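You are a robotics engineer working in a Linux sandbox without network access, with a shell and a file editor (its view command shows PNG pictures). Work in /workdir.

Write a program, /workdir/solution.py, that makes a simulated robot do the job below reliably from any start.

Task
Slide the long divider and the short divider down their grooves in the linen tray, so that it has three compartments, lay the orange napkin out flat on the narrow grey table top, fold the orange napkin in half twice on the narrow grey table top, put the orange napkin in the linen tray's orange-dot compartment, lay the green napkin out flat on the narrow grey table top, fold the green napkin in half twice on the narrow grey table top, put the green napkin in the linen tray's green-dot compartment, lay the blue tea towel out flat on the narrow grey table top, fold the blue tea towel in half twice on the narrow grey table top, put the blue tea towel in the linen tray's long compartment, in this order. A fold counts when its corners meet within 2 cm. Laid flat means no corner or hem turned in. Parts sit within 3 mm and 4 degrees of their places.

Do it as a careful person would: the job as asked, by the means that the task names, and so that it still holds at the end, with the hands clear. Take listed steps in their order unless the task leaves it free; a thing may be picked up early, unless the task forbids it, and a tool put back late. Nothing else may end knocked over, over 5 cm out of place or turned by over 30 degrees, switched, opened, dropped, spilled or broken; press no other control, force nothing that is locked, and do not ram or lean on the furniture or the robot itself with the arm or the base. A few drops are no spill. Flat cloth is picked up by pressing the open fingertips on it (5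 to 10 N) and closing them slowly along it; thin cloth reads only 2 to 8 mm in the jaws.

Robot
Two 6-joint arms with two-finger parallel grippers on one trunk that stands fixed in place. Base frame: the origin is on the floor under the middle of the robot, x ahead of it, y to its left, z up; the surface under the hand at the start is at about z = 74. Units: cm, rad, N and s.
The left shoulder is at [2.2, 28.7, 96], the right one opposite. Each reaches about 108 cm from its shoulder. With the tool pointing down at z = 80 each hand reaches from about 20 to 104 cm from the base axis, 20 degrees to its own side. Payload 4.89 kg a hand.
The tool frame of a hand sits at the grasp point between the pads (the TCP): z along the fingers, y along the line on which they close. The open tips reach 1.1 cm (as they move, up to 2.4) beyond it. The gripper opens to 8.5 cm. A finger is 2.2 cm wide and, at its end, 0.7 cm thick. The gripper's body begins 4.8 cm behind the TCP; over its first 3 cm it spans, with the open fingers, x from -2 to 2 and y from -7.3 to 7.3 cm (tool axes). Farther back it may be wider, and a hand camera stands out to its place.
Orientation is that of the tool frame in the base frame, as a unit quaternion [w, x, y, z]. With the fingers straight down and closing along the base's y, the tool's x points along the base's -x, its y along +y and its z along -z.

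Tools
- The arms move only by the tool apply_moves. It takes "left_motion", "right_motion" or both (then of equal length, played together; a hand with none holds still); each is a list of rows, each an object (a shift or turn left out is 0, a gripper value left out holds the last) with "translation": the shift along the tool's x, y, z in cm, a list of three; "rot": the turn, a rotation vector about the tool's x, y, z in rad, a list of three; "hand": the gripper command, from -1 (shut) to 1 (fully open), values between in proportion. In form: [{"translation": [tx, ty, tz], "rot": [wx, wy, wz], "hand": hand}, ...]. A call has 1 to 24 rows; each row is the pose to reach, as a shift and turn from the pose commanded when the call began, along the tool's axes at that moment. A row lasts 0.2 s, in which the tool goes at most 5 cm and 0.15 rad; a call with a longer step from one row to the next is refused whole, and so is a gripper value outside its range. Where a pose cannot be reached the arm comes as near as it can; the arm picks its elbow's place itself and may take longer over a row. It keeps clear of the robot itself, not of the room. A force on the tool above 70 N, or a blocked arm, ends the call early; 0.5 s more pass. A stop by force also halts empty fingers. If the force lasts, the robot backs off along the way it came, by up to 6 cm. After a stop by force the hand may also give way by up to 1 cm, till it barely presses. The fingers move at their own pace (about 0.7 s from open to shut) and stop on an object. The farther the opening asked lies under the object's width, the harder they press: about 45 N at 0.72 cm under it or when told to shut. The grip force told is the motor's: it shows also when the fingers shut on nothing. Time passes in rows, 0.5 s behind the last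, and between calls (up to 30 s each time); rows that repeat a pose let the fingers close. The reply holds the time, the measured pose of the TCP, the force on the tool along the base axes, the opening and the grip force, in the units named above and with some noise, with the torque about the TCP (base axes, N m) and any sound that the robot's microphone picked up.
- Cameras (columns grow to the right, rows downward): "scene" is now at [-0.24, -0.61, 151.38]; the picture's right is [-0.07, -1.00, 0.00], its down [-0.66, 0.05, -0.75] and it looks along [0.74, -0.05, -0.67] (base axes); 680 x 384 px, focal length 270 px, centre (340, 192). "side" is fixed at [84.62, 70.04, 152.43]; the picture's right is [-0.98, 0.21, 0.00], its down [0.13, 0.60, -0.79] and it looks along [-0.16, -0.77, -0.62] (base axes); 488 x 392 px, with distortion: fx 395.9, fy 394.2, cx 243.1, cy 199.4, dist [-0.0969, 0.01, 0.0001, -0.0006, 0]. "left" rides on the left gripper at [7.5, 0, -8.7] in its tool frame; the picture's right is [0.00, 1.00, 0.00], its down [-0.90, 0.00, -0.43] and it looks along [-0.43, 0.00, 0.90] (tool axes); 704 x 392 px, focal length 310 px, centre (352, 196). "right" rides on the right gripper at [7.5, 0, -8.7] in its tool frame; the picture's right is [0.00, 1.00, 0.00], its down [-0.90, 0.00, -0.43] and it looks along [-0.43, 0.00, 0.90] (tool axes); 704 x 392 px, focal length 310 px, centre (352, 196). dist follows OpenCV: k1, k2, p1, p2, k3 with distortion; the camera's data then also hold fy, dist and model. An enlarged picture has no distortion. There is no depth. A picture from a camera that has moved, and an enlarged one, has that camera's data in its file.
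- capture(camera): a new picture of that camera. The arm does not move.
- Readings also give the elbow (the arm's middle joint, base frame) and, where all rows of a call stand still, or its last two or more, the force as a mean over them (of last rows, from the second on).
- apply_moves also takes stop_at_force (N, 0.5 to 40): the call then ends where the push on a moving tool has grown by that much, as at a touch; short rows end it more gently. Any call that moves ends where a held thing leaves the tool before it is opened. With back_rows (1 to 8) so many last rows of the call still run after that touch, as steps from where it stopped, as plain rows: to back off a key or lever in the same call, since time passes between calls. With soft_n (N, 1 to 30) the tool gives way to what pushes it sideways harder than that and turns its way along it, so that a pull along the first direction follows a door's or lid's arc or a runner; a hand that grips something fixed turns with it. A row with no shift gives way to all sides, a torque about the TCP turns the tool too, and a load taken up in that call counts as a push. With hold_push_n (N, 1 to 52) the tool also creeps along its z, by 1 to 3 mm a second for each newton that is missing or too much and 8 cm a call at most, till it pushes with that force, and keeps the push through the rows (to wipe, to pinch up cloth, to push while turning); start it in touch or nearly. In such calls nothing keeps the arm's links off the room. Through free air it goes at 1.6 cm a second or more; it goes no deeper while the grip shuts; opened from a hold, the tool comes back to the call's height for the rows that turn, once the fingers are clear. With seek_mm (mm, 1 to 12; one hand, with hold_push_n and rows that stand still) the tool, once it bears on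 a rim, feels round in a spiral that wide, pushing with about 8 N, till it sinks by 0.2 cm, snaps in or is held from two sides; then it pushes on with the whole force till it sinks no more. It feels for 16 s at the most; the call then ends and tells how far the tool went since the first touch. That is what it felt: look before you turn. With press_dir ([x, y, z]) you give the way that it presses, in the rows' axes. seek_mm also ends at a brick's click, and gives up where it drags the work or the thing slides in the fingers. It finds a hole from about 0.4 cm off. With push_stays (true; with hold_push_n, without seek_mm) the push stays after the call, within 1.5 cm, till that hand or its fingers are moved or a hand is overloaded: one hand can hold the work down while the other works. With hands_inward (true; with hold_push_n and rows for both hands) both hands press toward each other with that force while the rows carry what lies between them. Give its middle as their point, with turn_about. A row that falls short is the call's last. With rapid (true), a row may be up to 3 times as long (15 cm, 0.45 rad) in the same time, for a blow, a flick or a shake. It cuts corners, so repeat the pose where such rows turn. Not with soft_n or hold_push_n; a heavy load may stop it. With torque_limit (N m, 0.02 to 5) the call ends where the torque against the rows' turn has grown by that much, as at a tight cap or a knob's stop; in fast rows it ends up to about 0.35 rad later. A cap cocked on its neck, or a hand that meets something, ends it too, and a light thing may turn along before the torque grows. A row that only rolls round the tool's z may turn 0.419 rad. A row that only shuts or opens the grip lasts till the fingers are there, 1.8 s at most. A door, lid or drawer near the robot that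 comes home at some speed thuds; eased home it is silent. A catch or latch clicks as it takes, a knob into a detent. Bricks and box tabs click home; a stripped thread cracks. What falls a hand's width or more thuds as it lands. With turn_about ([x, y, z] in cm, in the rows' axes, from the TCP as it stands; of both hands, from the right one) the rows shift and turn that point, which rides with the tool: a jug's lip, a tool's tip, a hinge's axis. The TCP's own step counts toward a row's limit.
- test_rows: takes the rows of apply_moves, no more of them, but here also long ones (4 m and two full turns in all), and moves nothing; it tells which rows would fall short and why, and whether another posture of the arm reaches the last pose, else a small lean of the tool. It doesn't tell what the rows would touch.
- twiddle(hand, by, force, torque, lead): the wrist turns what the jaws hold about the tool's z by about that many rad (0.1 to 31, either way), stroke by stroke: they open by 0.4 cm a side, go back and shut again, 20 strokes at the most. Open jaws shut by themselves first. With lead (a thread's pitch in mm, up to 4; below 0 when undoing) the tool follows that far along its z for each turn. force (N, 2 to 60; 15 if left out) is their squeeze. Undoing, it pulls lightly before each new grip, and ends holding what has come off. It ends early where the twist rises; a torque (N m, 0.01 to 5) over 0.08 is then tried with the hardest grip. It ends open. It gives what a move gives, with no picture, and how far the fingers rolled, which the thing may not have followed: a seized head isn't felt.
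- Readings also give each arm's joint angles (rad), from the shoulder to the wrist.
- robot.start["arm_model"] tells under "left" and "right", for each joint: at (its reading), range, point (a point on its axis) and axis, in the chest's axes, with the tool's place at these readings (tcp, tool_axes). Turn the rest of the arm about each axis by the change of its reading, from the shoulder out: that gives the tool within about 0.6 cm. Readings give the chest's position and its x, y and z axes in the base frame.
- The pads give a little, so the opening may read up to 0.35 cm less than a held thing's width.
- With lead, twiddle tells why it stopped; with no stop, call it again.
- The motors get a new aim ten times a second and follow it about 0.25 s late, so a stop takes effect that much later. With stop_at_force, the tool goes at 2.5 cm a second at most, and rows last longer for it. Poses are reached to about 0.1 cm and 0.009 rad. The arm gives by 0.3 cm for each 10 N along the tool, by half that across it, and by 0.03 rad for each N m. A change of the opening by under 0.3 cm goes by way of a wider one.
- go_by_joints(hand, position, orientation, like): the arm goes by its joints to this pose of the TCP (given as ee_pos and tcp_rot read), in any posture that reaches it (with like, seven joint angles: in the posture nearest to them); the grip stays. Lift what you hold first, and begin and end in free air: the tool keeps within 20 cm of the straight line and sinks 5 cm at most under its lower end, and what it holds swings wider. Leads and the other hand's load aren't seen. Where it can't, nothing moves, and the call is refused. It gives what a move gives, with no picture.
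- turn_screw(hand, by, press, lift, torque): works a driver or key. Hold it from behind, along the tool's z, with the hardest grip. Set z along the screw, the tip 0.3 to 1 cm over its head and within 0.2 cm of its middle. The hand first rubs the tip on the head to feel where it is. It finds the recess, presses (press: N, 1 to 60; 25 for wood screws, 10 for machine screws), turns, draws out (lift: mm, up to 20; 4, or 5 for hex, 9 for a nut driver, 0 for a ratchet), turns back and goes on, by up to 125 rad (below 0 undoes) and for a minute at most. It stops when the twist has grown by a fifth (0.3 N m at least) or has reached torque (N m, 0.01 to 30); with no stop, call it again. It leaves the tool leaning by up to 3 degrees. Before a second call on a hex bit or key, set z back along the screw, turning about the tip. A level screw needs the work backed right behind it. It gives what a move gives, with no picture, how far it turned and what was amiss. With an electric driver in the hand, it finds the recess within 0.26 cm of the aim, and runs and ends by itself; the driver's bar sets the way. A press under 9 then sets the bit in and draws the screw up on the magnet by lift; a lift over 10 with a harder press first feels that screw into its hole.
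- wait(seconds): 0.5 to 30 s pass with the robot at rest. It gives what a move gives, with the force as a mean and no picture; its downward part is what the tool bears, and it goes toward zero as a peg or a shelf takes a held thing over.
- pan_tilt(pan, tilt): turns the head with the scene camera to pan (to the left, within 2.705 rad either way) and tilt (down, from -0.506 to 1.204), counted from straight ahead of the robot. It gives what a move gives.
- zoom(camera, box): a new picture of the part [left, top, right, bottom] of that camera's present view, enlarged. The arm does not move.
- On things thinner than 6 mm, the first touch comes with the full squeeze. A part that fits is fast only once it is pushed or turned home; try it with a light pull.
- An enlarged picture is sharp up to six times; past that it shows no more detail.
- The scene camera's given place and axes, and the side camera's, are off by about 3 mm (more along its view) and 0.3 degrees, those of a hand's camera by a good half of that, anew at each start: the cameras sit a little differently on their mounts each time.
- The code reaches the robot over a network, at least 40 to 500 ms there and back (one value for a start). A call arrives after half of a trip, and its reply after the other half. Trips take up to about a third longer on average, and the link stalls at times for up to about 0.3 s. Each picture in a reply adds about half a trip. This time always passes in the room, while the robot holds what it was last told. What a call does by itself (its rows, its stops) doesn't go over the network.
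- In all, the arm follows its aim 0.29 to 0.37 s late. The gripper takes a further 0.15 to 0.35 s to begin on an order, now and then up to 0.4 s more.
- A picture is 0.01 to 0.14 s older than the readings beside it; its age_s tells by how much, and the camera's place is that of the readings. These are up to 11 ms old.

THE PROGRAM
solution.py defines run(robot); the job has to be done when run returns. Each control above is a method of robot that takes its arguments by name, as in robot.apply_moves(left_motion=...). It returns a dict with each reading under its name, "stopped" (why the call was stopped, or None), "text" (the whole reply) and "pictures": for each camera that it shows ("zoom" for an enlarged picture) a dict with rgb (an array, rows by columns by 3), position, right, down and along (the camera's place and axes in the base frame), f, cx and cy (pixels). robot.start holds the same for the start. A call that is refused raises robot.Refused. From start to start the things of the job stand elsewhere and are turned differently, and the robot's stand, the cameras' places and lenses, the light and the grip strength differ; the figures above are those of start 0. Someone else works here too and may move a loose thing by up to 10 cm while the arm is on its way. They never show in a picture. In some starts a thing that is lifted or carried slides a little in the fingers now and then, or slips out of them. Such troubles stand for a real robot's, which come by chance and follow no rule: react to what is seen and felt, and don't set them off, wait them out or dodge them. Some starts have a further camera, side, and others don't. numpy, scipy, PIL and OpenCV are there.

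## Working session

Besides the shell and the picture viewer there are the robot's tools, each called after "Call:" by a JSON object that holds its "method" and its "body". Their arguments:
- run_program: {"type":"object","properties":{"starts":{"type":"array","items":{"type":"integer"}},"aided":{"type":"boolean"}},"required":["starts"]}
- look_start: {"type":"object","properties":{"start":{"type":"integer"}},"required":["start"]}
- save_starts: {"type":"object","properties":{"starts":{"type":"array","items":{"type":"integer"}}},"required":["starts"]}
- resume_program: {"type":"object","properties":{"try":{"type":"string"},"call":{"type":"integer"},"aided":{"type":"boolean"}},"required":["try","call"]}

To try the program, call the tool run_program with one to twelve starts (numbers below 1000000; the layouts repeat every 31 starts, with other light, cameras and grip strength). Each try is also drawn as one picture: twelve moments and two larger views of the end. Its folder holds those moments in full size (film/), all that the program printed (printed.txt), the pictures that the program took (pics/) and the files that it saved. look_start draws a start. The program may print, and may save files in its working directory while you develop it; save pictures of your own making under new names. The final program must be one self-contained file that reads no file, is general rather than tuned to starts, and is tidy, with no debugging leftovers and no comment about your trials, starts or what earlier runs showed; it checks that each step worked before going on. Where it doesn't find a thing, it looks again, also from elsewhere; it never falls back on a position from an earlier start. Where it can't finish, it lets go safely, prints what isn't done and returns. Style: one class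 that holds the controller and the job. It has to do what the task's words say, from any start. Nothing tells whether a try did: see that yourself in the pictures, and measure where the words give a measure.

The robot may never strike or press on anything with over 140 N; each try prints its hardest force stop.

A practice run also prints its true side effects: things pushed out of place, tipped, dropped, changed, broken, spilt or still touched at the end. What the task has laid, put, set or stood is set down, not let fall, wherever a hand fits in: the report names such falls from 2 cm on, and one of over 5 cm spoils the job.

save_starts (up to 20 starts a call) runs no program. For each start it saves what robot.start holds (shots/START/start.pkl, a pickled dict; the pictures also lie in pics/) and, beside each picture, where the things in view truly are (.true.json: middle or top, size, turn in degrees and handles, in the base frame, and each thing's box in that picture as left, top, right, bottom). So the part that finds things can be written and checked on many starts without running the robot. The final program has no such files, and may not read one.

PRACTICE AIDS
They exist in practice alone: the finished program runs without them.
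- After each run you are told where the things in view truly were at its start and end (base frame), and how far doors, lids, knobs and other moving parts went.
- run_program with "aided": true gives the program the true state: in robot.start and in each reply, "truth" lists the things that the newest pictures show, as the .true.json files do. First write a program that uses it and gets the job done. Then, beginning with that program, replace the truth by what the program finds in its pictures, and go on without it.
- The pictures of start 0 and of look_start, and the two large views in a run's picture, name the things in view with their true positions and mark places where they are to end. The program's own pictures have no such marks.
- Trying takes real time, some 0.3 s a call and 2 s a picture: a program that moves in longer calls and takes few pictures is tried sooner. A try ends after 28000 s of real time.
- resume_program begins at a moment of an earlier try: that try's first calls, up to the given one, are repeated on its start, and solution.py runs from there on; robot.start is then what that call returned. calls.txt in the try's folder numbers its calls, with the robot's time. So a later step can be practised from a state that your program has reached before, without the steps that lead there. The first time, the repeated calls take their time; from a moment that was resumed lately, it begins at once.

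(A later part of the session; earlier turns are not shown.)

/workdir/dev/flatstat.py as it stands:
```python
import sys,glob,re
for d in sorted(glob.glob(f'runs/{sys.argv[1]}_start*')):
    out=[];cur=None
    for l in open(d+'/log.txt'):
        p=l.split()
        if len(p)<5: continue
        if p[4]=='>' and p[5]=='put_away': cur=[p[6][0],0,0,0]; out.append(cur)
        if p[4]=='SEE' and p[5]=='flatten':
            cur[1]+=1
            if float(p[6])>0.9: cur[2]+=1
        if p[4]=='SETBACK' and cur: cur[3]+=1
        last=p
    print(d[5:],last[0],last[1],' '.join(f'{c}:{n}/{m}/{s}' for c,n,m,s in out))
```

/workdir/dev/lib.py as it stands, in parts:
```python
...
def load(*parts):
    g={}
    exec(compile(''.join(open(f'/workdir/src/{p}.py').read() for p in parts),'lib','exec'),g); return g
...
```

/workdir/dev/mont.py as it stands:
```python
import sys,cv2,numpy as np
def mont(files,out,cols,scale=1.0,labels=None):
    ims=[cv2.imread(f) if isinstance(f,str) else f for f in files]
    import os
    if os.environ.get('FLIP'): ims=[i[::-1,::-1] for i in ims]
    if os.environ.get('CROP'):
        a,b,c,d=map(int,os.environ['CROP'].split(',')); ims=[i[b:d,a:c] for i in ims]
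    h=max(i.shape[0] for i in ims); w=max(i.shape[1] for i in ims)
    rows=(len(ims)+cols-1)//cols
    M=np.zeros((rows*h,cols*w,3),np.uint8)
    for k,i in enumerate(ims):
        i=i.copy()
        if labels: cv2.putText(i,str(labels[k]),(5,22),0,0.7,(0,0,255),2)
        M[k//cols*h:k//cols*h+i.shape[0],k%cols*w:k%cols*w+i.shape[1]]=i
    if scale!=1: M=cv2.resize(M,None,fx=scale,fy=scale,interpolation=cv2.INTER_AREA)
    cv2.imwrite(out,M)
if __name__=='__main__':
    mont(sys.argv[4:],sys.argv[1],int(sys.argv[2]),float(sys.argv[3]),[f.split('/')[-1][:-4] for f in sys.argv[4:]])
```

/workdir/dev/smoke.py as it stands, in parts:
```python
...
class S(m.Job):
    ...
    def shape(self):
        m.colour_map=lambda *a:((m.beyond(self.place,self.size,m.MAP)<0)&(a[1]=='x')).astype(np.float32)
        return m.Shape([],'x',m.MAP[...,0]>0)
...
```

Call:
{"method": "run_program", "body": {"starts": [58,59,60,61,62,63,64,65,66,67,68,69], "aided": true}}

```text
start 58: the program ran to its end; ended at 1460 s after 659 calls; force stops 0; side effects: none; picture: runs/033_start58/film.png
truly, at the start (base frame, cm): linen tray middle [85.8, -59.2, 76.5], turned -91.0 degrees; long divider middle [66.8, -18.2, 76.9], turned 11.0 degrees; short divider middle [70.4, -17.5, 76.9], turned 11.0 degrees; orange napkin middle [82.9, -29.0, 76.1]; narrow grey table top top [83.3, -27.0, 74.0], turned -90.0 degrees; linen tray's orange-dot compartment top [95.0, -50.0, 74.6], turned -91.0 degrees; green napkin middle [74.5, 22.8, 75.8]; linen tray's green-dot compartment top [77.1, -49.5, 74.6], turned -91.0 degrees; blue tea towel middle [88.2, 5.3, 76.0]; linen tray's long compartment top [85.6, -68.3, 74.6], turned -91.0 degrees; divider stand middle [68.7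, -17.8, 74.8], turned 11.0 degrees
truly, at the end (base frame, cm): linen tray middle [85.8, -59.2, 76.5], turned -91.0 degrees; long divider middle [86.0, -58.5, 77.0], turned -91.0 degrees; short divider middle [86.2, -49.7, 77.0], turned -1.0 degrees; orange napkin middle [95.0, -50.3, 74.9]; narrow grey table top top [83.3, -27.0, 74.0], turned -90.0 degrees; linen tray's orange-dot compartment top [95.0, -50.0, 74.6], turned -91.0 degrees; green napkin middle [76.9, -49.7, 74.9]; linen tray's green-dot compartment top [77.1, -49.5, 74.6], turned -91.0 degrees; blue tea towel middle [83.3, -68.1, 75.0]; linen tray's long compartment top [85.6, -68.3, 74.6], turned -91.0 degrees; divider stand middle [68.8, -17.4, 74.8], turned 12.0 degrees
Setback: the orange napkin is not in both hands
Setback: the green napkin is not in both hands

start 59: the program ran to its end; ended at 2043 s after 888 calls; force stops 0; side effects: none; picture: runs/033_start59/film.png
truly, at the start (base frame, cm): linen tray middle [82.6, -56.3, 76.5], turned -83.0 degrees; long divider middle [66.7, -9.5, 76.9], turned 5.0 degrees; short divider middle [70.3, -9.2, 76.9], turned 5.0 degrees; orange napkin middle [85.4, -21.6, 75.9]; narrow grey table top top [83.3, -27.0, 74.0], turned -90.0 degrees; linen tray's orange-dot compartment top [90.2, -45.8, 74.6], turned -83.0 degrees; green napkin middle [74.5, 22.8, 75.8]; linen tray's green-dot compartment top [72.5, -48.1, 74.6], turned -83.0 degrees; blue tea towel middle [88.2, 5.3, 76.0]; linen tray's long compartment top [83.7, -65.3, 74.6], turned -83.0 degrees; divider stand middle [68.6, -9.4, 74.8], turned 5.0 degrees
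truly, at the end (base frame, cm): linen tray middle [82.6, -56.3, 76.5], turned -83.0 degrees; long divider middle [82.5, -55.6, 77.0], turned -83.0 degrees; short divider middle [81.4, -47.1, 77.0], turned -173.0 degrees; orange napkin middle [90.3, -45.8, 74.9]; narrow grey table top top [83.3, -27.0, 74.0], turned -90.0 degrees; linen tray's orange-dot compartment top [90.2, -45.8, 74.6], turned -83.0 degrees; green napkin middle [72.4, -47.7, 74.9]; linen tray's green-dot compartment top [72.5, -48.1, 74.6], turned -83.0 degrees; blue tea towel middle [80.9, -65.6, 75.0]; linen tray's long compartment top [83.8, -65.3, 74.6], turned -83.0 degrees; divider stand middle [68.2, -9.6, 74.8], turned 5.0 degrees
Setback: the orange napkin does not lie neatly
Setback: stopped in row 13 (right hand): the held thing left the tool; the commanded pose is now the measured one

start 60: the program ran to its end; ended at 1277 s after 617 calls; force stops 0; side effects: none; picture: runs/033_start60/film.png
truly, at the start (base frame, cm): linen tray middle [83.0, -63.5, 76.5], turned -93.0 degrees; long divider middle [64.2, -22.7, 76.9], turned -4.0 degrees; short divider middle [67.8, -23.0, 76.9], turned -4.0 degrees; orange napkin middle [84.0, -23.6, 76.0]; narrow grey table top top [83.3, -32.0, 74.0], turned -90.0 degrees; linen tray's orange-dot compartment top [92.4, -54.5, 74.6], turned -93.0 degrees; green napkin middle [74.5, 17.8, 75.8]; linen tray's green-dot compartment top [74.5, -53.7, 74.6], turned -93.0 degrees; blue tea towel middle [88.2, 0.3, 76.0]; linen tray's long compartment top [82.6, -72.6, 74.6], turned -93.0 degrees; divider stand middle [66.2, -22.9, 74.8], turned -4.0 degrees
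truly, at the end (base frame, cm): linen tray middle [83.0, -63.5, 76.5], turned -93.0 degrees; long divider middle [83.0, -62.8, 77.0], turned -93.0 degrees; short divider middle [83.5, -54.0, 77.0], turned 177.0 degrees; orange napkin middle [92.2, -54.4, 74.9]; narrow grey table top top [83.3, -32.0, 74.0], turned -90.0 degrees; linen tray's orange-dot compartment top [92.4, -54.5, 74.6], turned -93.0 degrees; green napkin middle [74.4, -53.8, 74.9]; linen tray's green-dot compartment top [74.5, -53.7, 74.6], turned -93.0 degrees; blue tea towel middle [80.0, -72.7, 75.2]; linen tray's long compartment top [82.6, -72.6, 74.6], turned -93.0 degrees; divider stand middle [65.9, -23.5, 74.8], turned -3.0 degrees

start 61: the program ran to its end; ended at 1604 s after 791 calls; force stops 0; side effects: none; picture: runs/033_start61/film.png
truly, at the start (base frame, cm): linen tray middle [82.9, -55.8, 76.5], turned -87.0 degrees; long divider middle [66.5, -8.2, 76.9], turned -1.0 degrees; short divider middle [70.2, -8.2, 76.9], turned -1.0 degrees; orange napkin middle [87.3, -16.2, 76.1]; narrow grey table top top [83.3, -27.0, 74.0], turned -90.0 degrees; linen tray's orange-dot compartment top [91.4, -45.9, 74.6], turned -87.0 degrees; green napkin middle [74.5, 22.8, 75.8]; linen tray's green-dot compartment top [73.5, -46.8, 74.6], turned -87.0 degrees; blue tea towel middle [88.2, 5.3, 76.0]; linen tray's long compartment top [83.4, -64.8, 74.6], turned -87.0 degrees; divider stand middle [68.5, -8.2, 74.8], turned -1.0 degrees
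truly, at the end (base frame, cm): linen tray middle [82.9, -55.8, 76.5], turned -87.0 degrees; long divider middle [82.8, -55.1, 77.0], turned -87.0 degrees; short divider middle [82.4, -46.3, 77.0], turned -178.0 degrees; orange napkin middle [91.6, -46.3, 74.9]; narrow grey table top top [83.3, -27.0, 74.0], turned -90.0 degrees; linen tray's orange-dot compartment top [91.4, -45.9, 74.6], turned -87.0 degrees; green napkin middle [73.5, -46.5, 74.9]; linen tray's green-dot compartment top [73.5, -46.8, 74.6], turned -87.0 degrees; blue tea towel middle [80.6, -64.6, 75.1]; linen tray's long compartment top [83.4, -64.8, 74.6], turned -87.0 degrees; divider stand middle [67.8, -8.2, 74.8], turned 3.0 degrees
Setback: the orange napkin is not in both hands
Setback: the green napkin is not in both hands
Setback: the blue tea towel is not in both hands

start 62: the program ran to its end; ended at 1208 s after 605 calls; force stops 0; side effects: none; picture: runs/033_start62/film.png
truly, at the start (base frame, cm): linen tray middle [81.7, -57.0, 76.5], turned -89.0 degrees; long divider middle [66.7, -13.8, 76.9], turned 1.0 degrees; short divider middle [70.4, -13.7, 76.9], turned 1.0 degrees; orange napkin middle [85.6, -17.9, 76.0]; narrow grey table top top [83.3, -27.0, 74.0], turned -90.0 degrees; linen tray's orange-dot compartment top [90.5, -47.4, 74.6], turned -89.0 degrees; green napkin middle [74.5, 22.8, 75.8]; linen tray's green-dot compartment top [72.6, -47.7, 74.6], turned -89.0 degrees; blue tea towel middle [88.2, 5.3, 76.0]; linen tray's long compartment top [81.9, -66.1, 74.6], turned -89.0 degrees; divider stand middle [68.7, -13.7, 74.8], turned 1.0 degrees; door middle [5.0, -97.2, 99.9], turned to 0.0 degrees (shut 0.0, open 100.0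)
truly, at the end (base frame, cm): linen tray middle [81.7, -57.0, 76.5], turned -89.0 degrees; long divider middle [81.7, -56.3, 77.0], turned -89.0 degrees; short divider middle [81.5, -47.5, 77.0], turned -179.0 degrees; orange napkin middle [90.6, -47.6, 75.0]; narrow grey table top top [83.3, -27.0, 74.0], turned -90.0 degrees; linen tray's orange-dot compartment top [90.5, -47.4, 74.6], turned -89.0 degrees; green napkin middle [72.4, -47.3, 75.0]; linen tray's green-dot compartment top [72.6, -47.7, 74.6], turned -89.0 degrees; blue tea towel middle [78.8, -66.0, 75.1]; linen tray's long compartment top [81.9, -66.1, 74.6], turned -89.0 degrees; divider stand middle [68.2, -14.0, 74.8], turned 4.0 degrees
truly, parts that move: door turns from 0 (shut) to 100 (open) degrees: 0 at the start, 0 to 0 on the way, 0 at the end
Setback: the green napkin is not in both hands

start 63: the program ran to its end; ended at 1427 s after 739 calls; force stops 0; side effects: none; picture: runs/033_start63/film.png
truly, at the start (base frame, cm): linen tray middle [83.5, -62.6, 76.5], turned 96.0 degrees; long divider middle [67.0, -8.7, 76.9], turned -1.0 degrees; short divider middle [70.7, -8.8, 76.9], turned -1.0 degrees; orange napkin middle [81.4, -20.6, 75.9]; narrow grey table top top [83.3, -27.0, 74.0], turned -90.0 degrees; linen tray's orange-dot compartment top [75.5, -72.9, 74.6], turned 96.0 degrees; green napkin middle [74.5, 22.8, 75.8]; linen tray's green-dot compartment top [93.3, -71.1, 74.6], turned 96.0 degrees; blue tea towel middle [88.2, 5.3, 76.0]; linen tray's long compartment top [82.6, -53.6, 74.6], turned 96.0 degrees; divider stand middle [69.0, -8.8, 74.8], turned -1.0 degrees
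truly, at the end (base frame, cm): linen tray middle [83.5, -62.6, 76.5], turned 96.0 degrees; long divider middle [83.4, -63.3, 77.0], turned 96.0 degrees; short divider middle [84.3, -71.9, 77.0], turned -174.0 degrees; orange napkin middle [75.1, -72.9, 74.9]; narrow grey table top top [83.3, -27.0, 74.0], turned -90.0 degrees; linen tray's orange-dot compartment top [75.5, -72.9, 74.6], turned 96.0 degrees; green napkin middle [93.1, -71.3, 74.9]; linen tray's green-dot compartment top [93.3, -71.1, 74.6], turned 96.0 degrees; blue tea towel middle [79.5, -54.0, 75.1]; linen tray's long compartment top [82.6, -53.6, 74.6], turned 96.0 degrees; divider stand middle [68.9, -8.8, 74.8], turned -3.0 degrees
Setback: stopped in row 12 (right hand): the held thing left the tool; the commanded pose is now the measured one
Setback: the green napkin is not in both hands

start 64: the program ran to its end; ended at 1949 s after 929 calls; force stops 0; side effects: none; picture: runs/033_start64/film.png
truly, at the start (base frame, cm): linen tray middle [82.7, -57.8, 76.5], turned -90.0 degrees; long divider middle [64.6, -12.7, 76.9], turned 1.0 degrees; short divider middle [68.3, -12.6, 76.9], turned 1.0 degrees; orange napkin middle [83.9, -18.2, 75.7]; narrow grey table top top [83.3, -27.0, 74.0], turned -90.0 degrees; linen tray's orange-dot compartment top [91.6, -48.3, 74.6], turned -90.0 degrees; green napkin middle [74.5, 22.8, 75.8]; linen tray's green-dot compartment top [73.7, -48.4, 74.6], turned -90.0 degrees; blue tea towel middle [88.2, 5.3, 76.0]; linen tray's long compartment top [82.7, -66.8, 74.6], turned -90.0 degrees; divider stand middle [66.6, -12.7, 74.8], turned 1.0 degrees; door middle [5.0, -97.2, 99.9], turned to 0.0 degrees (shut 0.0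, open 100.0)
truly, at the end (base frame, cm): linen tray middle [82.7, -57.8, 76.5], turned -90.0 degrees; long divider middle [82.7, -57.1, 77.0], turned -90.0 degrees; short divider middle [82.7, -48.2, 77.0], turned -180.0 degrees; orange napkin middle [91.2, -48.6, 74.9]; narrow grey table top top [83.3, -27.0, 74.0], turned -90.0 degrees; linen tray's orange-dot compartment top [91.6, -48.3, 74.6], turned -90.0 degrees; green napkin middle [73.7, -48.2, 75.0]; linen tray's green-dot compartment top [73.7, -48.4, 74.6], turned -90.0 degrees; blue tea towel middle [79.2, -0.6, 74.2]; linen tray's long compartment top [82.8, -66.8, 74.6], turned -90.0 degrees
truly, parts that move: door turns from 0 (shut) to 100 (open) degrees: 0 at the start, 0 to 0 on the way, 0 at the end
Setback: the blue tea towel does not lie neatly

start 65: the program ran to its end; ended at 1726 s after 741 calls; force stops 0; side effects: none; picture: runs/033_start65/film.png
truly, at the start (base frame, cm): linen tray middle [82.7, -62.4, 76.5], turned 81.0 degrees; long divider middle [70.4, -7.8, 76.9], turned -5.0 degrees; short divider middle [74.1, -8.1, 76.9], turned -5.0 degrees; orange napkin middle [82.8, -18.2, 76.0]; narrow grey table top top [83.3, -27.0, 74.0], turned -90.0 degrees; linen tray's orange-dot compartment top [72.4, -70.3, 74.6], turned 81.0 degrees; green napkin middle [74.5, 22.8, 75.8]; linen tray's green-dot compartment top [90.1, -73.1, 74.6], turned 81.0 degrees; blue tea towel middle [88.2, 5.3, 76.0]; linen tray's long compartment top [84.1, -53.4, 74.6], turned 81.0 degrees; divider stand middle [72.4, -8.0, 74.8], turned -5.0 degrees; door middle [5.0, -97.2, 99.9], turned to 0.0 degrees (shut 0.0, open 100.0)
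truly, at the end (base frame, cm): linen tray middle [82.7, -62.4, 76.5], turned 81.0 degrees; long divider middle [82.6, -63.0, 77.0], turned 81.0 degrees; short divider middle [81.3, -71.8, 77.0], turned 171.0 degrees; orange napkin middle [72.2, -70.4, 75.0]; narrow grey table top top [83.3, -27.0, 74.0], turned -90.0 degrees; linen tray's orange-dot compartment top [72.4, -70.3, 74.6], turned 81.0 degrees; green napkin middle [89.8, -72.7, 75.0]; linen tray's green-dot compartment top [90.1, -73.1, 74.6], turned 81.0 degrees; blue tea towel middle [81.3, -52.8, 75.0]; linen tray's long compartment top [84.1, -53.4, 74.6], turned 81.0 degrees
truly, parts that move: door turns from 0 (shut) to 100 (open) degrees: 0 at the start, 0 to 0 on the way, 0 at the end
Setback: the orange napkin is not in both hands
Setback: the green napkin is not in both hands
Setback: the green napkin is not in both hands

start 66: the program ran to its end; ended at 1354 s after 629 calls; force stops 0; side effects: none; picture: runs/033_start66/film.png
truly, at the start (base frame, cm): linen tray middle [81.3, -57.6, 76.5], turned -89.0 degrees; long divider middle [66.3, -10.3, 76.9], turned -13.0 degrees; short divider middle [69.9, -11.1, 76.9], turned -13.0 degrees; orange napkin middle [87.8, -17.8, 76.0]; narrow grey table top top [83.3, -27.0, 74.0], turned -90.0 degrees; linen tray's orange-dot compartment top [90.1, -48.0, 74.6], turned -89.0 degrees; green napkin middle [74.5, 22.8, 75.8]; linen tray's green-dot compartment top [72.2, -48.2, 74.6], turned -89.0 degrees; blue tea towel middle [88.2, 5.3, 76.0]; linen tray's long compartment top [81.4, -66.6, 74.6], turned -89.0 degrees; divider stand middle [68.3, -10.7, 74.8], turned -13.0 degrees
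truly, at the end (base frame, cm): linen tray middle [81.3, -57.6, 76.5], turned -89.0 degrees; long divider middle [81.3, -56.8, 77.0], turned -89.0 degrees; short divider middle [81.1, -48.0, 77.0], turned -179.0 degrees; orange napkin middle [90.3, -48.5, 74.9]; narrow grey table top top [83.3, -27.0, 74.0], turned -90.0 degrees; linen tray's orange-dot compartment top [90.1, -48.0, 74.6], turned -89.0 degrees; green napkin middle [71.7, -48.1, 74.9]; linen tray's green-dot compartment top [72.2, -48.2, 74.6], turned -89.0 degrees; blue tea towel middle [78.7, -66.6, 75.0]; linen tray's long compartment top [81.4, -66.6, 74.6], turned -89.0 degrees; divider stand middle [67.8, -11.1, 74.8], turned -10.0 degrees
Setback: the orange napkin is not in both hands
Setback: the green napkin is not in both hands

start 67: the program ran to its end; ended at 1674 s after 836 calls; force stops 0; side effects: none; picture: runs/033_start67/film.png
truly, at the start (base frame, cm): linen tray middle [82.3, -64.7, 76.5], turned -95.0 degrees; long divider middle [67.4, -23.4, 76.9], turned 0.0 degrees; short divider middle [71.1, -23.4, 76.9], turned 0.0 degrees; orange napkin middle [81.1, -32.7, 76.0]; narrow grey table top top [83.3, -32.0, 74.0], turned -90.0 degrees; linen tray's orange-dot compartment top [92.0, -56.1, 74.6], turned -95.0 degrees; green napkin middle [74.5, 17.8, 75.8]; linen tray's green-dot compartment top [74.2, -54.5, 74.6], turned -95.0 degrees; blue tea towel middle [88.2, 0.3, 76.0]; linen tray's long compartment top [81.5, -73.7, 74.6], turned -95.0 degrees; divider stand middle [69.4, -23.4, 74.8], turned 0.0 degrees
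truly, at the end (base frame, cm): linen tray middle [82.3, -64.6, 76.5], turned -95.0 degrees; long divider middle [82.4, -63.9, 77.0], turned -95.0 degrees; short divider middle [83.1, -55.1, 77.0], turned 175.0 degrees; orange napkin middle [91.4, -55.9, 74.9]; narrow grey table top top [83.3, -32.0, 74.0], turned -90.0 degrees; linen tray's orange-dot compartment top [92.0, -56.0, 74.6], turned -95.0 degrees; green napkin middle [74.2, -54.4, 75.0]; linen tray's green-dot compartment top [74.2, -54.4, 74.6], turned -95.0 degrees; blue tea towel middle [79.3, -73.8, 75.1]; linen tray's long compartment top [81.5, -73.7, 74.6], turned -95.0 degrees; divider stand middle [68.9, -23.4, 74.8], turned -4.0 degrees
Setback: the orange napkin is not in both hands
Setback: the green napkin is not in both hands
Setback: the green napkin is not in both hands

start 68: the program ran to its end; ended at 700 s after 340 calls; force stops 0; side effects: none; picture: runs/033_start68/film.png
truly, at the start (base frame, cm): linen tray middle [84.8, -63.9, 76.5], turned -99.0 degrees; long divider middle [70.0, -11.7, 76.9], turned 8.0 degrees; short divider middle [73.6, -11.2, 76.9], turned 8.0 degrees; orange napkin middle [83.1, -22.5, 75.9]; narrow grey table top top [83.3, -32.0, 74.0], turned -90.0 degrees; linen tray's orange-dot compartment top [95.2, -56.0, 74.6], turned -99.0 degrees; green napkin middle [74.5, 17.8, 75.8]; linen tray's green-dot compartment top [77.5, -53.1, 74.6], turned -99.0 degrees; blue tea towel middle [88.2, 0.3, 76.0]; linen tray's long compartment top [83.3, -72.8, 74.6], turned -99.0 degrees; divider stand middle [71.9, -11.4, 74.8], turned 8.0 degrees
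truly, at the end (base frame, cm): linen tray middle [84.8, -63.9, 76.5], turned -99.0 degrees; long divider middle [85.0, -63.2, 77.0], turned -99.0 degrees; short divider middle [86.4, -54.4, 77.0], turned 171.0 degrees; orange napkin middle [62.0, -19.1, 71.3]; narrow grey table top top [83.3, -32.0, 74.0], turned -90.0 degrees; linen tray's orange-dot compartment top [95.2, -56.0, 74.6], turned -99.0 degrees; green napkin middle [75.1, 17.6, 75.1]; linen tray's green-dot compartment top [77.5, -53.1, 74.6], turned -99.0 degrees; blue tea towel middle [96.5, 23.5, 76.2]; linen tray's long compartment top [83.3, -72.8, 74.6], turned -99.0 degrees; divider stand middle [71.9, -11.9, 74.8], turned 5.0 degrees
Setback: the stand is not in sight
Setback: the stand is not in sight
Setback: the orange napkin is not in both hands
Setback: stopped in row 3 (left hand): the arm was blocked; the commanded pose is now the measured one
Setback: stopped in row 2 (left hand): the arm was blocked (forearm on something outside); the commanded pose is now the measured one
Setback: the left hand fell short
Setback: stopped in row 9 (left hand): the arm was blocked (forearm on something outside); the commanded pose is now the measured one
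Setback: stopped in row 1 (left hand): the arm was blocked; the commanded pose is now the measured one
Setback: the left hand fell short
Setback: the orange napkin is not in both hands
Setback: the edge is not in the fingers
Setback: no orange cloth is in sight
Not done: lay out, fold and stow the orange napkin
Not done: lay out, fold and stow the green napkin
Not done: lay out, fold and stow the blue tea towel

start 69: the program ran to its end; ended at 1435 s after 731 calls; force stops 0; side effects: none; picture: runs/033_start69/film.png
truly, at the start (base frame, cm): linen tray middle [81.9, -59.8, 76.5], turned -86.0 degrees; long divider middle [69.3, -10.2, 76.9], turned -4.0 degrees; short divider middle [73.0, -10.4, 76.9], turned -4.0 degrees; orange napkin middle [80.6, -20.8, 75.9]; narrow grey table top top [83.3, -27.0, 74.0], turned -90.0 degrees; linen tray's orange-dot compartment top [90.1, -49.8, 74.6], turned -86.0 degrees; green napkin middle [74.5, 22.8, 75.8]; linen tray's green-dot compartment top [72.3, -51.0, 74.6], turned -86.0 degrees; blue tea towel middle [88.2, 5.3, 76.0]; linen tray's long compartment top [82.5, -68.9, 74.6], turned -86.0 degrees; divider stand middle [71.3, -10.3, 74.8], turned -4.0 degrees
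truly, at the end (base frame, cm): linen tray middle [81.9, -59.8, 76.5], turned -86.0 degrees; long divider middle [81.9, -59.1, 77.0], turned -86.0 degrees; short divider middle [81.2, -50.3, 77.0], turned -176.0 degrees; orange napkin middle [89.7, -50.1, 75.0]; narrow grey table top top [83.3, -27.0, 74.0], turned -90.0 degrees; linen tray's orange-dot compartment top [90.1, -49.8, 74.6], turned -86.0 degrees; green napkin middle [72.3, -50.6, 75.0]; linen tray's green-dot compartment top [72.3, -51.0, 74.6], turned -86.0 degrees; blue tea towel middle [79.5, -69.2, 75.0]; linen tray's long compartment top [82.5, -68.8, 74.6], turned -86.0 degrees; divider stand middle [70.3, -11.1, 74.8], turned -8.0 degrees
Setback: the green napkin is not in both hands
```

```bash
cd /workdir; python3 dev/flatstat.py 033; grep -E "SETBACK|STOWED False|TRAY CH|Traceback|Error|OutOfTime" runs/033_start*/log.txt | sed 's/runs.033_start//; s/.log.txt//' | cut -c1-170 | head -60
```

```text
033_start58 1460 3542 o:6/1/1 g:7/4/1 b:8/2/0
033_start59 2042 4442 o:6/1/1 o:14/2/0 g:6/3/0 b:9/1/1
033_start60 1277 3256 o:3/1/0 g:9/2/0 b:8/1/0
033_start61 1604 3956 o:6/1/1 g:5/2/1 b:20/4/1
033_start62 1208 3142 o:4/1/0 g:7/3/1 b:6/2/0
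033_start63 1427 3727 o:0/0/1 o:8/3/0 g:6/2/1 b:13/5/0
033_start64 1949 4701 o:3/1/0 g:8/1/0 b:26/12/1 b:4/0/0
033_start65 1726 4107 o:6/1/1 g:14/4/2 b:8/4/0
033_start66 1354 3417 o:8/2/1 g:5/1/1 b:9/3/0
033_start67 1674 4303 o:6/1/1 g:12/2/2 b:17/4/0
033_start68 700 1478 o:0/0/1 o:0/0/1 o:6/1/3 o:0/0/1 o:1/1/3 o:5/1/3
033_start69 1435 3695 o:10/1/0 g:4/1/1 b:9/5/0
58:311 632 c149 p30 SETBACK the orange napkin is not in both hands (lift_anew spread)
58:618 1362 c289 p73 SETBACK the green napkin is not in both hands (lift_anew spread)
59:531 1107 c242 p64 SETBACK the orange napkin does not lie neatly (put_away while_neat neat_corners)
59:1936 4307 c841 p242 SETBACK stopped in row 13 (right hand): the held thing left the tool; the commanded pose is now the measured one (move_stand carry set_down move)
61:278 568 c146 p30 SETBACK the orange napkin is not in both hands (lift_anew spread)
61:525 1128 c273 p73 SETBACK the green napkin is not in both hands (lift_anew spread)
61:1108 2892 c552 p149 SETBACK the blue tea towel is not in both hands (lift_anew spread)
62:48 59 c23 p9 TRAY CHANGED True [-0.04,0.4,-0.0]
62:54 71 c27 p11 TRAY CHANGED True [-0.04,0.38,-0.0]
62:466 1029 c239 p63 TRAY CHANGED True [0.07,-0.71,0.0]
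62:519 1180 c264 p72 SETBACK the green napkin is not in both hands (lift_anew spread)
62:814 2100 c411 p117 TRAY CHANGED False [0.0,0.0,0.0]
63:187 255 c114 p18 SETBACK stopped in row 12 (right hand): the held thing left the tool; the commanded pose is now the measured one (put_away make_room move_stand carry 
63:591 1336 c321 p80 SETBACK the green napkin is not in both hands (lift_anew spread)
63:1396 3648 c725 p202 TRAY CHANGED True [0.05,-0.59,0.01]
64:433 880 c224 p58 TRAY CHANGED True [0.0,-0.62,0.0]
64:830 2171 c414 p116 TRAY CHANGED False [0.0,0.0,0.0]
64:1758 4326 c849 p229 SETBACK the blue tea towel does not lie neatly (put_away while_neat neat_corners)
64:1949 4701 c929 p247 Traceback (most recent call last):
64:    if time.time()-self.t0>self.limit: raise OutOfTime()
64:<run_path>.OutOfTime
65:373 781 c161 p33 SETBACK the orange napkin is not in both hands (lift_anew spread)
65:693 1728 c301 p79 SETBACK the green napkin is not in both hands (lift_anew spread)
65:718 1809 c312 p81 SETBACK the green napkin is not in both hands (lift_anew spread)
65:1690 4029 c727 p202 TRAY CHANGED True [0.0,-0.14,0.03]
66:269 501 c130 p27 SETBACK the orange napkin is not in both hands (lift_anew spread)
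66:607 1358 c288 p78 SETBACK the green napkin is not in both hands (lift_anew spread)
67:315 717 c163 p33 SETBACK the orange napkin is not in both hands (lift_anew spread)
67:582 1391 c303 p79 SETBACK the green napkin is not in both hands (lift_anew spread)
67:660 1750 c339 p87 SETBACK the green napkin is not in both hands (lift_anew spread)
68:213 336 c114 p21 SETBACK the stand is not in sight (put_away make_room move_stand)
68:230 361 c122 p24 SETBACK the stand is not in sight (put_away make_room move_stand)
68:378 772 c185 p39 SETBACK the orange napkin is not in both hands (lift_anew spread)
68:459 947 c219 p47 SETBACK stopped in row 3 (left hand): the arm was blocked; the commanded pose is now the measured one (slide slide travel move)
68:463 961 c222 p47 SETBACK stopped in row 2 (left hand): the arm was blocked (forearm on something outside); the commanded pose is now the measured one (put_away flatten
68:470 977 c226 p47 SETBACK the left hand fell short (put_away make_room survey travel move)
68:488 1002 c237 p51 SETBACK stopped in row 9 (left hand): the arm was blocked (forearm on something outside); the commanded pose is now the measured one (slide slide)
68:494 1024 c241 p51 SETBACK stopped in row 1 (left hand): the arm was blocked; the commanded pose is now the measured one (slide slide travel move)
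68:503 1045 c245 p51 SETBACK the left hand fell short (put_away flatten view_cloth view_cloth travel move)
68:577 1183 c281 p61 SETBACK the orange napkin is not in both hands (lift_anew spread)
68:650 1399 c315 p70 SETBACK the edge is not in the fingers (relay grip_hem grip_edge)
68:658 1412 c320 p72 SETBACK no orange cloth is in sight (put_away flatten view_cloth view_cloth __init__)
69:766 2007 c399 p90 SETBACK the green napkin is not in both hands (lift_anew spread)
```

```bash
cd /workdir; cat > dev/stowed.py <<'E'
import glob,cv2,numpy as np,sys
fs=sorted(glob.glob(f'runs/{sys.argv[1]}_start*/*Z_is_stowed.png'))
ims=[]
for f in fs:
    im=cv2.imread(f); h,w=im.shape[:2]
    im=im[:,int(w/2-h*0.62):int(w/2+h*0.62)]
    im=cv2.resize(im,(260,210),interpolation=cv2.INTER_AREA)
    cv2.putText(im,f.split('start')[1][:7],(3,16),0,0.55,(0,0,255),2); ims.append(im)
while len(ims)%6: ims.append(ims[0]*0)
cv2.imwrite('/tmp/a.png',np.vstack([np.hstack(ims[i:i+6]) for i in range(0,len(ims),6)]))
E
python3 dev/stowed.py 033; grep -h intray runs/033_start*/log.txt | cut -d' ' -f6- | tr '\n' ';'
```

```text
True 0.99 [13.9,14.0,14.1,13.8] [0.4,0.8,1.0,0.6];True 0.98 [14.2,13.6,14.1,13.6] [0.6,0.7,0.9,0.6];True 0.97 [15.2,21.5,14.7,21.6] [0.4,0.6,0.5,0.7];True 0.98 [14.0,13.7,13.9,13.9] [0.4,0.6,0.7,0.5];True 0.98 [14.0,13.8,14.1,13.7] [0.4,0.7,1.1,0.5];True 0.98 [15.0,21.8,15.3,21.7] [0.5,0.8,0.7,0.6];True 0.97 [14.0,13.5,14.0,13.8] [0.5,0.7,0.9,0.6];True 0.98 [13.8,13.8,13.8,13.8] [0.5,0.3,0.7,0.5];True 0.96 [15.3,21.6,14.6,21.6] [0.5,0.7,0.5,0.6];True 0.98 [14.1,13.9,13.8,13.7] [0.5,0.5,0.9,0.6];True 0.99 [14.1,14.1,14.0,13.8] [0.4,0.8,0.7,0.5];True 0.97 [15.0,21.6,14.9,21.5] [0.7,0.8,0.5,0.6];True 1.01 [14.1,14.1,13.7,14.1] [0.4,0.7,0.7,0.5];True 0.99 [14.0,14.0,13.8,13.8] [0.5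,0.8,0.6,0.4];True 0.97 [14.8,21.5,14.8,21.7] [0.3,0.5,0.3,0.4];True 0.95 [13.4,13.9,13.2,14.1] [0.4,0.6,0.4,0.5];True 0.98 [13.9,13.8,14.0,14.1] [0.5,1.1,0.5,0.5];True 0.97 [14.9,21.9,14.5,21.8] [0.5,0.9,0.4,0.6];True 0.97 [14.1,13.4,13.8,13.7] [0.4,0.3,0.8,0.6];True 0.98 [14.0,13.9,13.9,13.9] [0.6,0.9,0.4,0.5];True 0.96 [14.1,13.7,13.3,13.7] [0.6,0.5,0.8,0.6];True 0.98 [14.1,13.6,14.1,13.8] [0.5,0.7,0.4,0.5];True 0.97 [15.1,21.6,15.2,21.5] [0.6,0.5,0.7,0.6];True 0.99 [14.2,13.5,14.0,13.8] [0.5,0.5,0.7,0.6];True 0.99 [14.0,13.7,14.0,13.7] [0.4,0.8,0.4,0.3];True 0.99 [15.0,21.7,15.0,21.8] [0.4,0.3,0.3,0.5];True 0.95 [14.0,13.5,14.0,13.3] [0.5,0.7,0.7,0.6];True 0.97 [14.2,13.9,13.7,13.5] [0.5,0.5,0.9,0.6];True 0.99 [15.3,21.6,15.5,21.7] [0.4,0.8,0.5,0.9];True 0.98 [14.4,13.6,13.8,13.8] [0.4,0.6,1.3,0.4];True 0.96 [14.2,13.6,14.0,13.6] [0.5,0.7,1.1,0.6];True 0.96 [15.0,21.7,14.5,21.8] [0.3,0.7,0.4,0.7];
```

View /tmp/a.png

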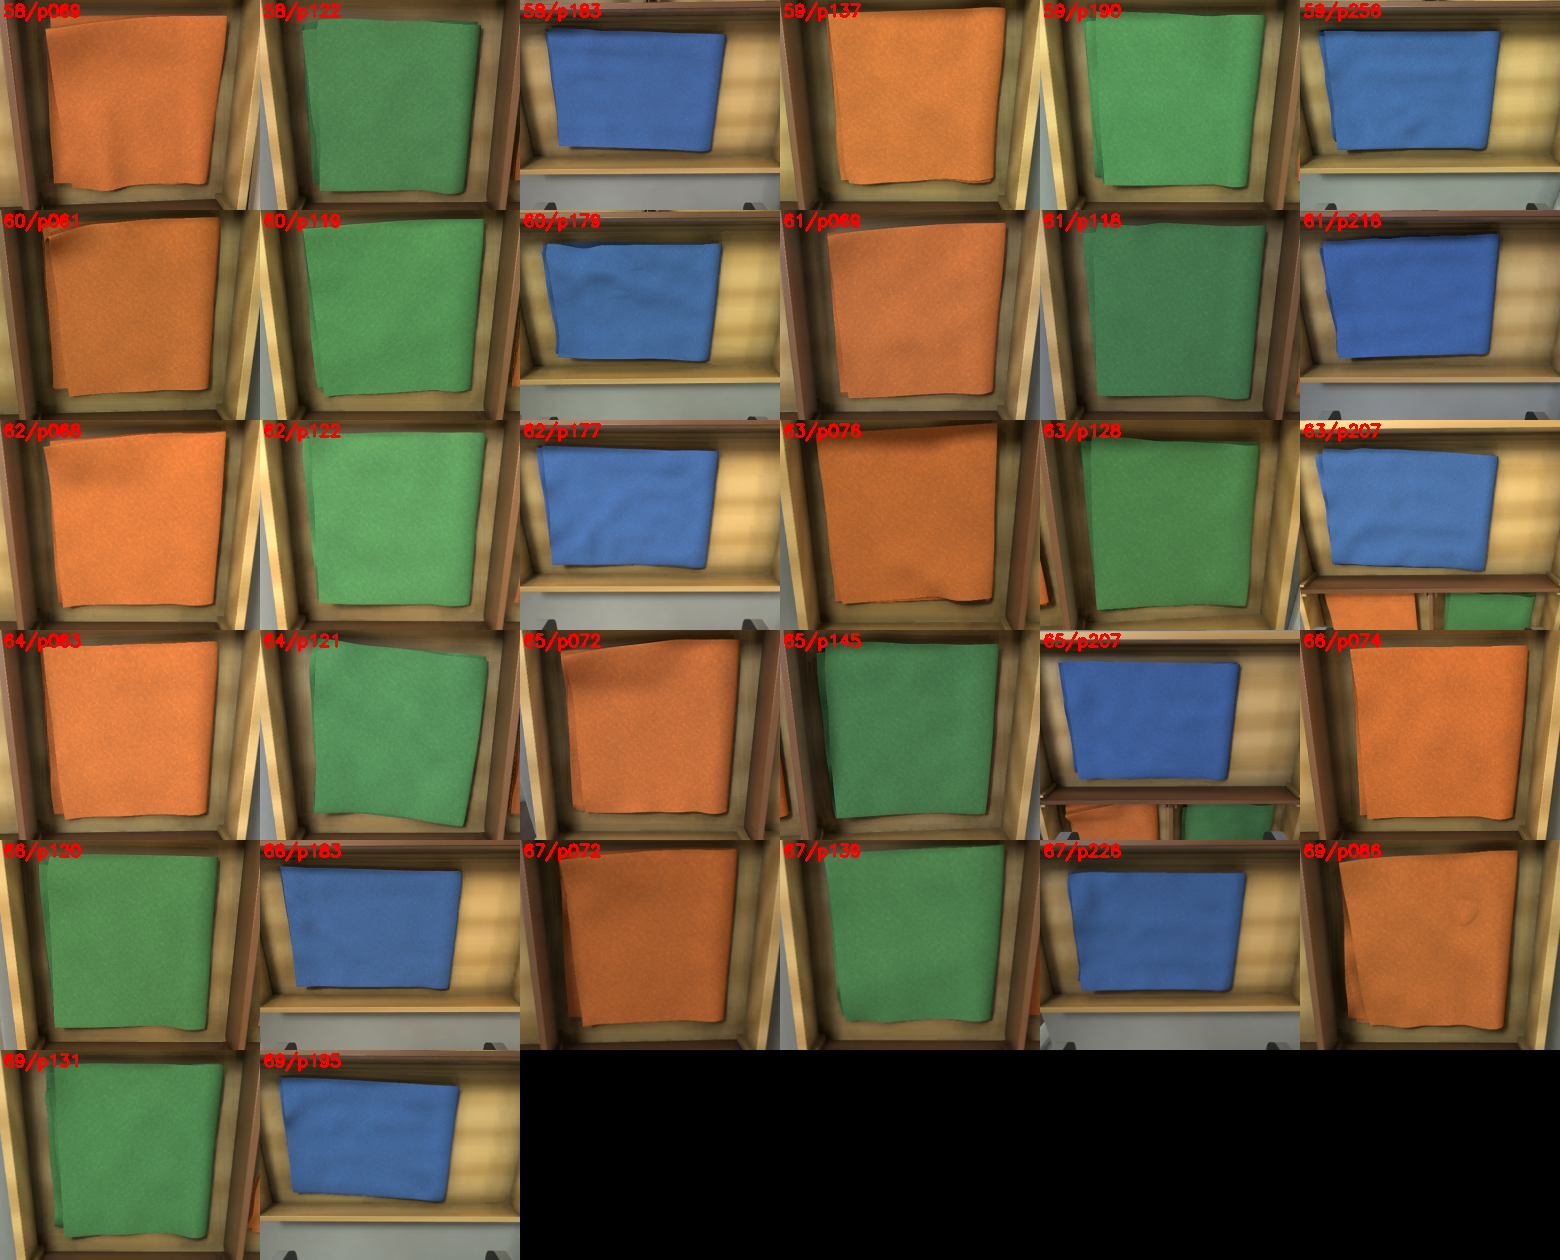

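```bash
cd /workdir; r=runs/033_start68; sed -n '12,200p' $r/log.txt | grep -v "height\|probe_" | cut -c1-185
```

```text
88 114 c49 p10 < press_home True
88 114 c49 p10 > fit_divider short
96 125 c53 p12 < spot_divider ([73.5,-11.0,0.15] True)
100 131 c55 p13 < find_divider ([73.68,-11.23,0.13] v)
100 131 c55 p13 > unhook [73.68,-11.23,0.13]
111 142 c58 p13 > move_heap right (95.46 -22.09)
121 180 c61 p13 grip r [86.48,-22.19,74.15,0.08,0.0,-0.01] F [0.0,-1.0,7.0] gap 1.08 gf 23
135 225 c67 p15 < spot_divider ([73.5,-11.25,0.12] True)
139 232 c69 p16 < find_divider ([73.75,-11.31,0.13] v)
148 241 c72 p16 grip r [73.67,-11.52,75.98,1.71,0.0,-0.0] F [-0.0,0.0,0.0] gap 0.58 gf 25
154 252 c76 p17 fit [0.03,-0.02,0.0] 0.94
201 317 c108 p18 < press_home True
201 317 c108 p18 > put_away orange
204 324 c111 p20 < stand_on_table [72.25,-11.75,0.12]
213 336 c114 p21 < stand_on_table None
213 336 c114 p21 SETBACK the stand is not in sight (put_away make_room move_stand)
216 339 c116 p21 > put_away orange
220 346 c119 p23 < stand_on_table [72.25,-11.75,0.12]
230 361 c122 p24 < stand_on_table None
230 361 c122 p24 SETBACK the stand is not in sight (put_away make_room move_stand)
234 365 c124 p24 > put_away orange
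237 372 c127 p26 < stand_on_table [72.25,-11.5,0.12]
245 383 c130 p27 < stand_on_table [72.0,-11.5,0.12]
245 383 c130 p27 > carry [72.0,-11.5,0.12] 5.4 4.6 [83.31,-72.8,4.55]
255 395 c133 p27 grip r [71.36,-6.73,73.8,1.69,0.0,0.0] F [0.0,-0.0,0.0] gap 5.44 gf 25
269 422 c141 p29 < stand_on_table None
269 422 c141 p29 > move_heap left [95.0,22.6]
282 466 c144 p29 grip l [85.21,1.72,74.37,-0.32,0.0,-0.01] F [-0.0,-1.0,8.0] gap 0.84 gf 25
292 510 c149 p31 < stand_on_table None
292 510 c149 p31 < make_room (-22.65 -42.09 6.64)
298 516 c153 p33 SEE flatten 0.22 sides [9.5,21.3,8.6,19.4] gaps [0.7,1.1,1.4,1.6] at [93.44,-22.29,-0.02] nearx [82.9,83.7]
298 516 c153 p33 > lift_by orange [93.0,-23.0] -17.73
314 559 c157 p33 pinch (0.34)
314 559 c157 p33 > trail orange -17.73
333 622 c167 p36 SEE flatten 0.32 sides [19.1,14.7,21.5,9.7] gaps [1.4,2.4,1.9,1.7] at [76.75,-22.27,0.53] nearx [65.3,79.6]
333 622 c167 p36 > spread orange -17.73
346 667 c170 p36 pinch (0.18 0.47)
366 751 c180 p39 SEE flatten 0.73 sides [26.3,21.4,23.7,25.1] gaps [1.7,0.5,0.7,0.4] at [80.41,-19.23,0.09] nearx [66.0,69.0]
366 751 c180 p39 > spread orange -17.73
375 763 c183 p39 pinch (0.0 0.21)
376 767 c184 p39 STOP stopped in row 1 (left hand): the held thing left the tool; the commanded pose is now the 
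378 772 c185 p39 SETBACK the orange napkin is not in both hands (lift_anew spread)
385 780 c190 p41 SEE flatten 0.72 sides [24.5,21.7,23.3,26.4] gaps [1.7,0.6,0.8,1.0] at [79.8,-18.58,0.09] nearx [65.1,68.2]
385 780 c190 p41 > spread orange -17.73
398 804 c193 p41 pinch (0.47 0.34)
418 858 c203 p44 SEE flatten 0.67 sides [25.2,22.6,23.6,21.1] gaps [0.8,0.6,0.3,0.5] at [77.24,-17.35,-0.01] nearx [66.8,68.0]
418 858 c203 p44 > spread orange -17.73
431 883 c206 p44 pinch (0.58 0.28)
450 931 c216 p47 SEE flatten 0.93 sides [25.6,26.9,27.1,26.8] gaps [2.0,1.0,0.7,0.7] at [82.43,-17.97,-0.36] nearx [74.4,64.9]
458 942 c218 p47 wiped (0.24 6.82) (76.14 74.11) [93.48,-13.75,0.0] [99.75,-11.11,0.0]
459 947 c219 p47 STOP stopped in row 3 (left hand): the arm was blocked; the commanded pose is now the measured 
459 947 c219 p47 SETBACK stopped in row 3 (left hand): the arm was blocked; the commanded pose is now the measured one (slide slide travel move)
462 957 c221 p47 STOP stopped in row 2 (left hand): the arm was blocked (forearm on something outside); the comm
463 961 c222 p47 STOP stopped in row 2 (left hand): the arm was blocked (forearm on something outside); the comm
463 961 c222 p47 SETBACK stopped in row 2 (left hand): the arm was blocked (forearm on something outside); the commanded pose is now the measured one (put_away flatten view_cloth view_c
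466 968 c224 p47 STOP stopped in row 2 (left hand): the arm was blocked (forearm on something outside); the comm
466 968 c224 p47 > put_away orange
470 977 c226 p47 SETBACK the left hand fell short (put_away make_room survey travel move)
473 979 c228 p47 > put_away orange
476 985 c231 p49 < stand_on_table None
476 985 c231 p49 < make_room (-16.82 -42.09 5.57)
481 992 c235 p51 SEE flatten 0.93 sides [26.1,26.4,26.9,26.8] gaps [1.4,1.0,0.6,0.5] at [85.46,-16.72,-0.41] nearx [78.4,67.5]
488 1002 c237 p51 STOP stopped in row 9 (left hand): the arm was blocked (forearm on something outside); the comm
488 1002 c237 p51 SETBACK stopped in row 9 (left hand): the arm was blocked (forearm on something outside); the commanded pose is now the measured one (slide slide)
491 1011 c239 p51 STOP stopped in row 2 (left hand): the arm was blocked; the commanded pose is now the measured 
494 1024 c241 p51 STOP stopped in row 1 (left hand): the arm was blocked; the commanded pose is now the measured 
494 1024 c241 p51 SETBACK stopped in row 1 (left hand): the arm was blocked; the commanded pose is now the measured one (slide slide travel move)
503 1045 c245 p51 SETBACK the left hand fell short (put_away flatten view_cloth view_cloth travel move)
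505 1047 c247 p51 > put_away orange
508 1052 c250 p53 < stand_on_table None
508 1053 c250 p53 < make_room (-16.5 -42.09 5.5)
514 1059 c254 p55 SEE flatten 0.94 sides [26.4,27.2,26.8,26.9] gaps [0.3,1.0,0.6,0.6] at [85.54,-16.43,-0.45] nearx [79.1,67.3]
521 1070 c256 p55 wiped (0.18 6.7) (74.11 74.09) [81.12,-4.44,0.0] [78.91,1.99,0.0]
524 1077 c259 p57 SEE flatten 0.88 sides [26.2,27.2,26.9,26.0] gaps [0.6,1.0,0.7,0.5] at [84.23,-13.11,-0.51] nearx [78.4,67.4]
524 1077 c259 p57 > relay orange -18.3
535 1100 c262 p57 slid (0.03 0.09) (74.11 74.11) [77.23,-8.91,-0.4] [62.9,-18.3,0.0]
538 1106 c265 p59 SEE bring_forward 0.91 sides [26.5,26.4,26.8,27.1] gaps [0.5,0.6,0.8,0.6] at [71.9,-19.14,-0.04] nearx [58.7,58.1]
548 1122 c269 p59 grip l [59.52,-6.61,74.63,-1.64,1.08,-0.15] F [0.0,0.0,0.0] gap 0.15 gf 26 r [59.57,-30.58,74.46,1.64,1.08,0.15] F [1.0,-0.0,2.0] gap 0.2 gf 15
566 1163 c276 p61 SEE flatten 0.9 sides [26.8,27.4,26.8,27.0] gaps [0.9,0.4,0.5,0.7] at [78.46,-18.11,-0.02] nearx [65.5,64.3]
566 1163 c276 p61 > spread orange -18.3
574 1175 c279 p61 pinch (0.22 0.0)
575 1179 c280 p61 STOP stopped in row 1 (right hand): the held thing left the tool; the commanded pose is now the
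577 1183 c281 p61 SETBACK the orange napkin is not in both hands (lift_anew spread)
583 1196 c286 p63 SEE flatten 0.77 sides [23.7,24.4,25.7,26.9] gaps [0.6,1.9,0.3,1.1] at [78.25,-19.62,0.0] nearx [67.7,64.4]
583 1196 c286 p63 > spread orange -18.3
595 1220 c289 p63 pinch (0.23 0.41)
615 1289 c299 p66 SEE flatten 0.72 sides [28.5,18.1,27.4,23.7] gaps [1.2,0.8,0.5,0.8] at [78.04,-15.24,-0.15] nearx [68.6,64.4]
615 1289 c299 p66 > relay orange -18.3
622 1310 c301 p66 slid (0.14 0.12) (74.09 74.1) [71.44,-13.6,-0.15] [62.9,-18.3,0.0]
625 1320 c304 p68 SEE bring_forward 0.33 sides [29.5,7.8,27.6,12.3] gaps [1.1,0.2,0.9,0.9] at [72.86,-19.29,0.25] nearx [67.1,70.0]
633 1347 c306 p68 slid (0.16 0.16) (74.13 74.1) [73.16,-17.89,0.07] [62.9,-18.3,0.0]
635 1359 c309 p70 SEE bring_forward 0.3 sides [29.5,6.4,27.1,11.4] gaps [0.8,1.1,1.1,0.8] at [62.89,-20.11,0.17] nearx [59.0,59.5]
647 1387 c313 p70 grip l [59.49,-6.53,74.5,-1.64,1.07,-0.15] F [0.0,-0.0,-0.0] gap 0.03 gf 20 r [59.65,-30.85,74.3,1.64,1.07,0.15] F [0.0,0.0,0.0] gap 0.18 gf 25
650 1399 c315 p70 SETBACK the edge is not in the fingers (relay grip_hem grip_edge)
658 1412 c320 p72 SETBACK no orange cloth is in sight (put_away flatten view_cloth view_cloth __init__)
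661 1415 c322 p72 > return_stand
664 1422 c325 p74 < stand_on_table None
672 1434 c328 p75 < stand_in_tray [83.5,-73.0,1.4]
672 1434 c328 p75 > carry [83.5,-73.0,1.4] 5.4 4.6 [71.75,-11.75,0.08]
682 1447 c331 p75 grip r [78.81,-72.31,74.22,-0.17,0.0,0.0] F [-0.0,0.0,2.0] gap 5.43 gf 26
696 1474 c339 p77 < stand_on_table [72.0,-12.0,0.08]
700 1478 c340 p77 END
```

```bash
cd /workdir; r=runs/033_start68; python3 dev/mont.py /tmp/a.png 3 0.7 $r/p021*.png $r/p024*.png $r/p027*.png $r/p047*.png $r/p066*.png $r/p068*.png $r/p070*.png $r/p072*.png $r/p074*.png; python3 - <<'E'
import json,glob
for n in (46,48,50,52,54,58):
    f=glob.glob(f'/workdir/runs/033_start68/p{n:03d}*.json')[0]; d=json.load(open(f))['now']; print(n,d['left_ee_pos'],d['left_joint angles'],d['left_elbow'])
E
ls $r/film
```

```text
46 [66.63, -4.5, 112.18] [0.478, 0.681, 0.0, 0.702, 1.382, 1.573, 0.48] [29.45, 29.3, 128.86]
48 [69.46, 5.02, 115.18] [0.344, 0.599, 0.0, 0.759, 1.356, 1.573, 0.342] [28.3, 33.02, 131.18]
50 [66.74, -4.18, 112.33] [0.475, 0.681, 0.0, 0.696, 1.374, 1.573, 0.471] [29.7, 29.33, 129.18]
52 [69.84, 4.77, 115.58] [0.346, 0.613, 0.0, 0.728, 1.344, 1.569, 0.347] [28.83, 33.16, 130.67]
54 [66.23, -3.58, 112.25] [0.469, 0.649, 0.0, 0.752, 1.401, 1.573, 0.471] [28.61, 29.73, 129.64]
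58 [66.75, -5.35, 111.81] [0.487, 0.707, 0.0, 0.663, 1.361, 1.569, 0.487] [30.03, 28.63, 128.08]
00_0s.png
01_34s.png
02_71s.png
03_100s.png
04_131s.png
05_186s.png
06_238s.png
07_322s.png
08_397s.png
09_461s.png
10_635s.png
11_700s.png
```

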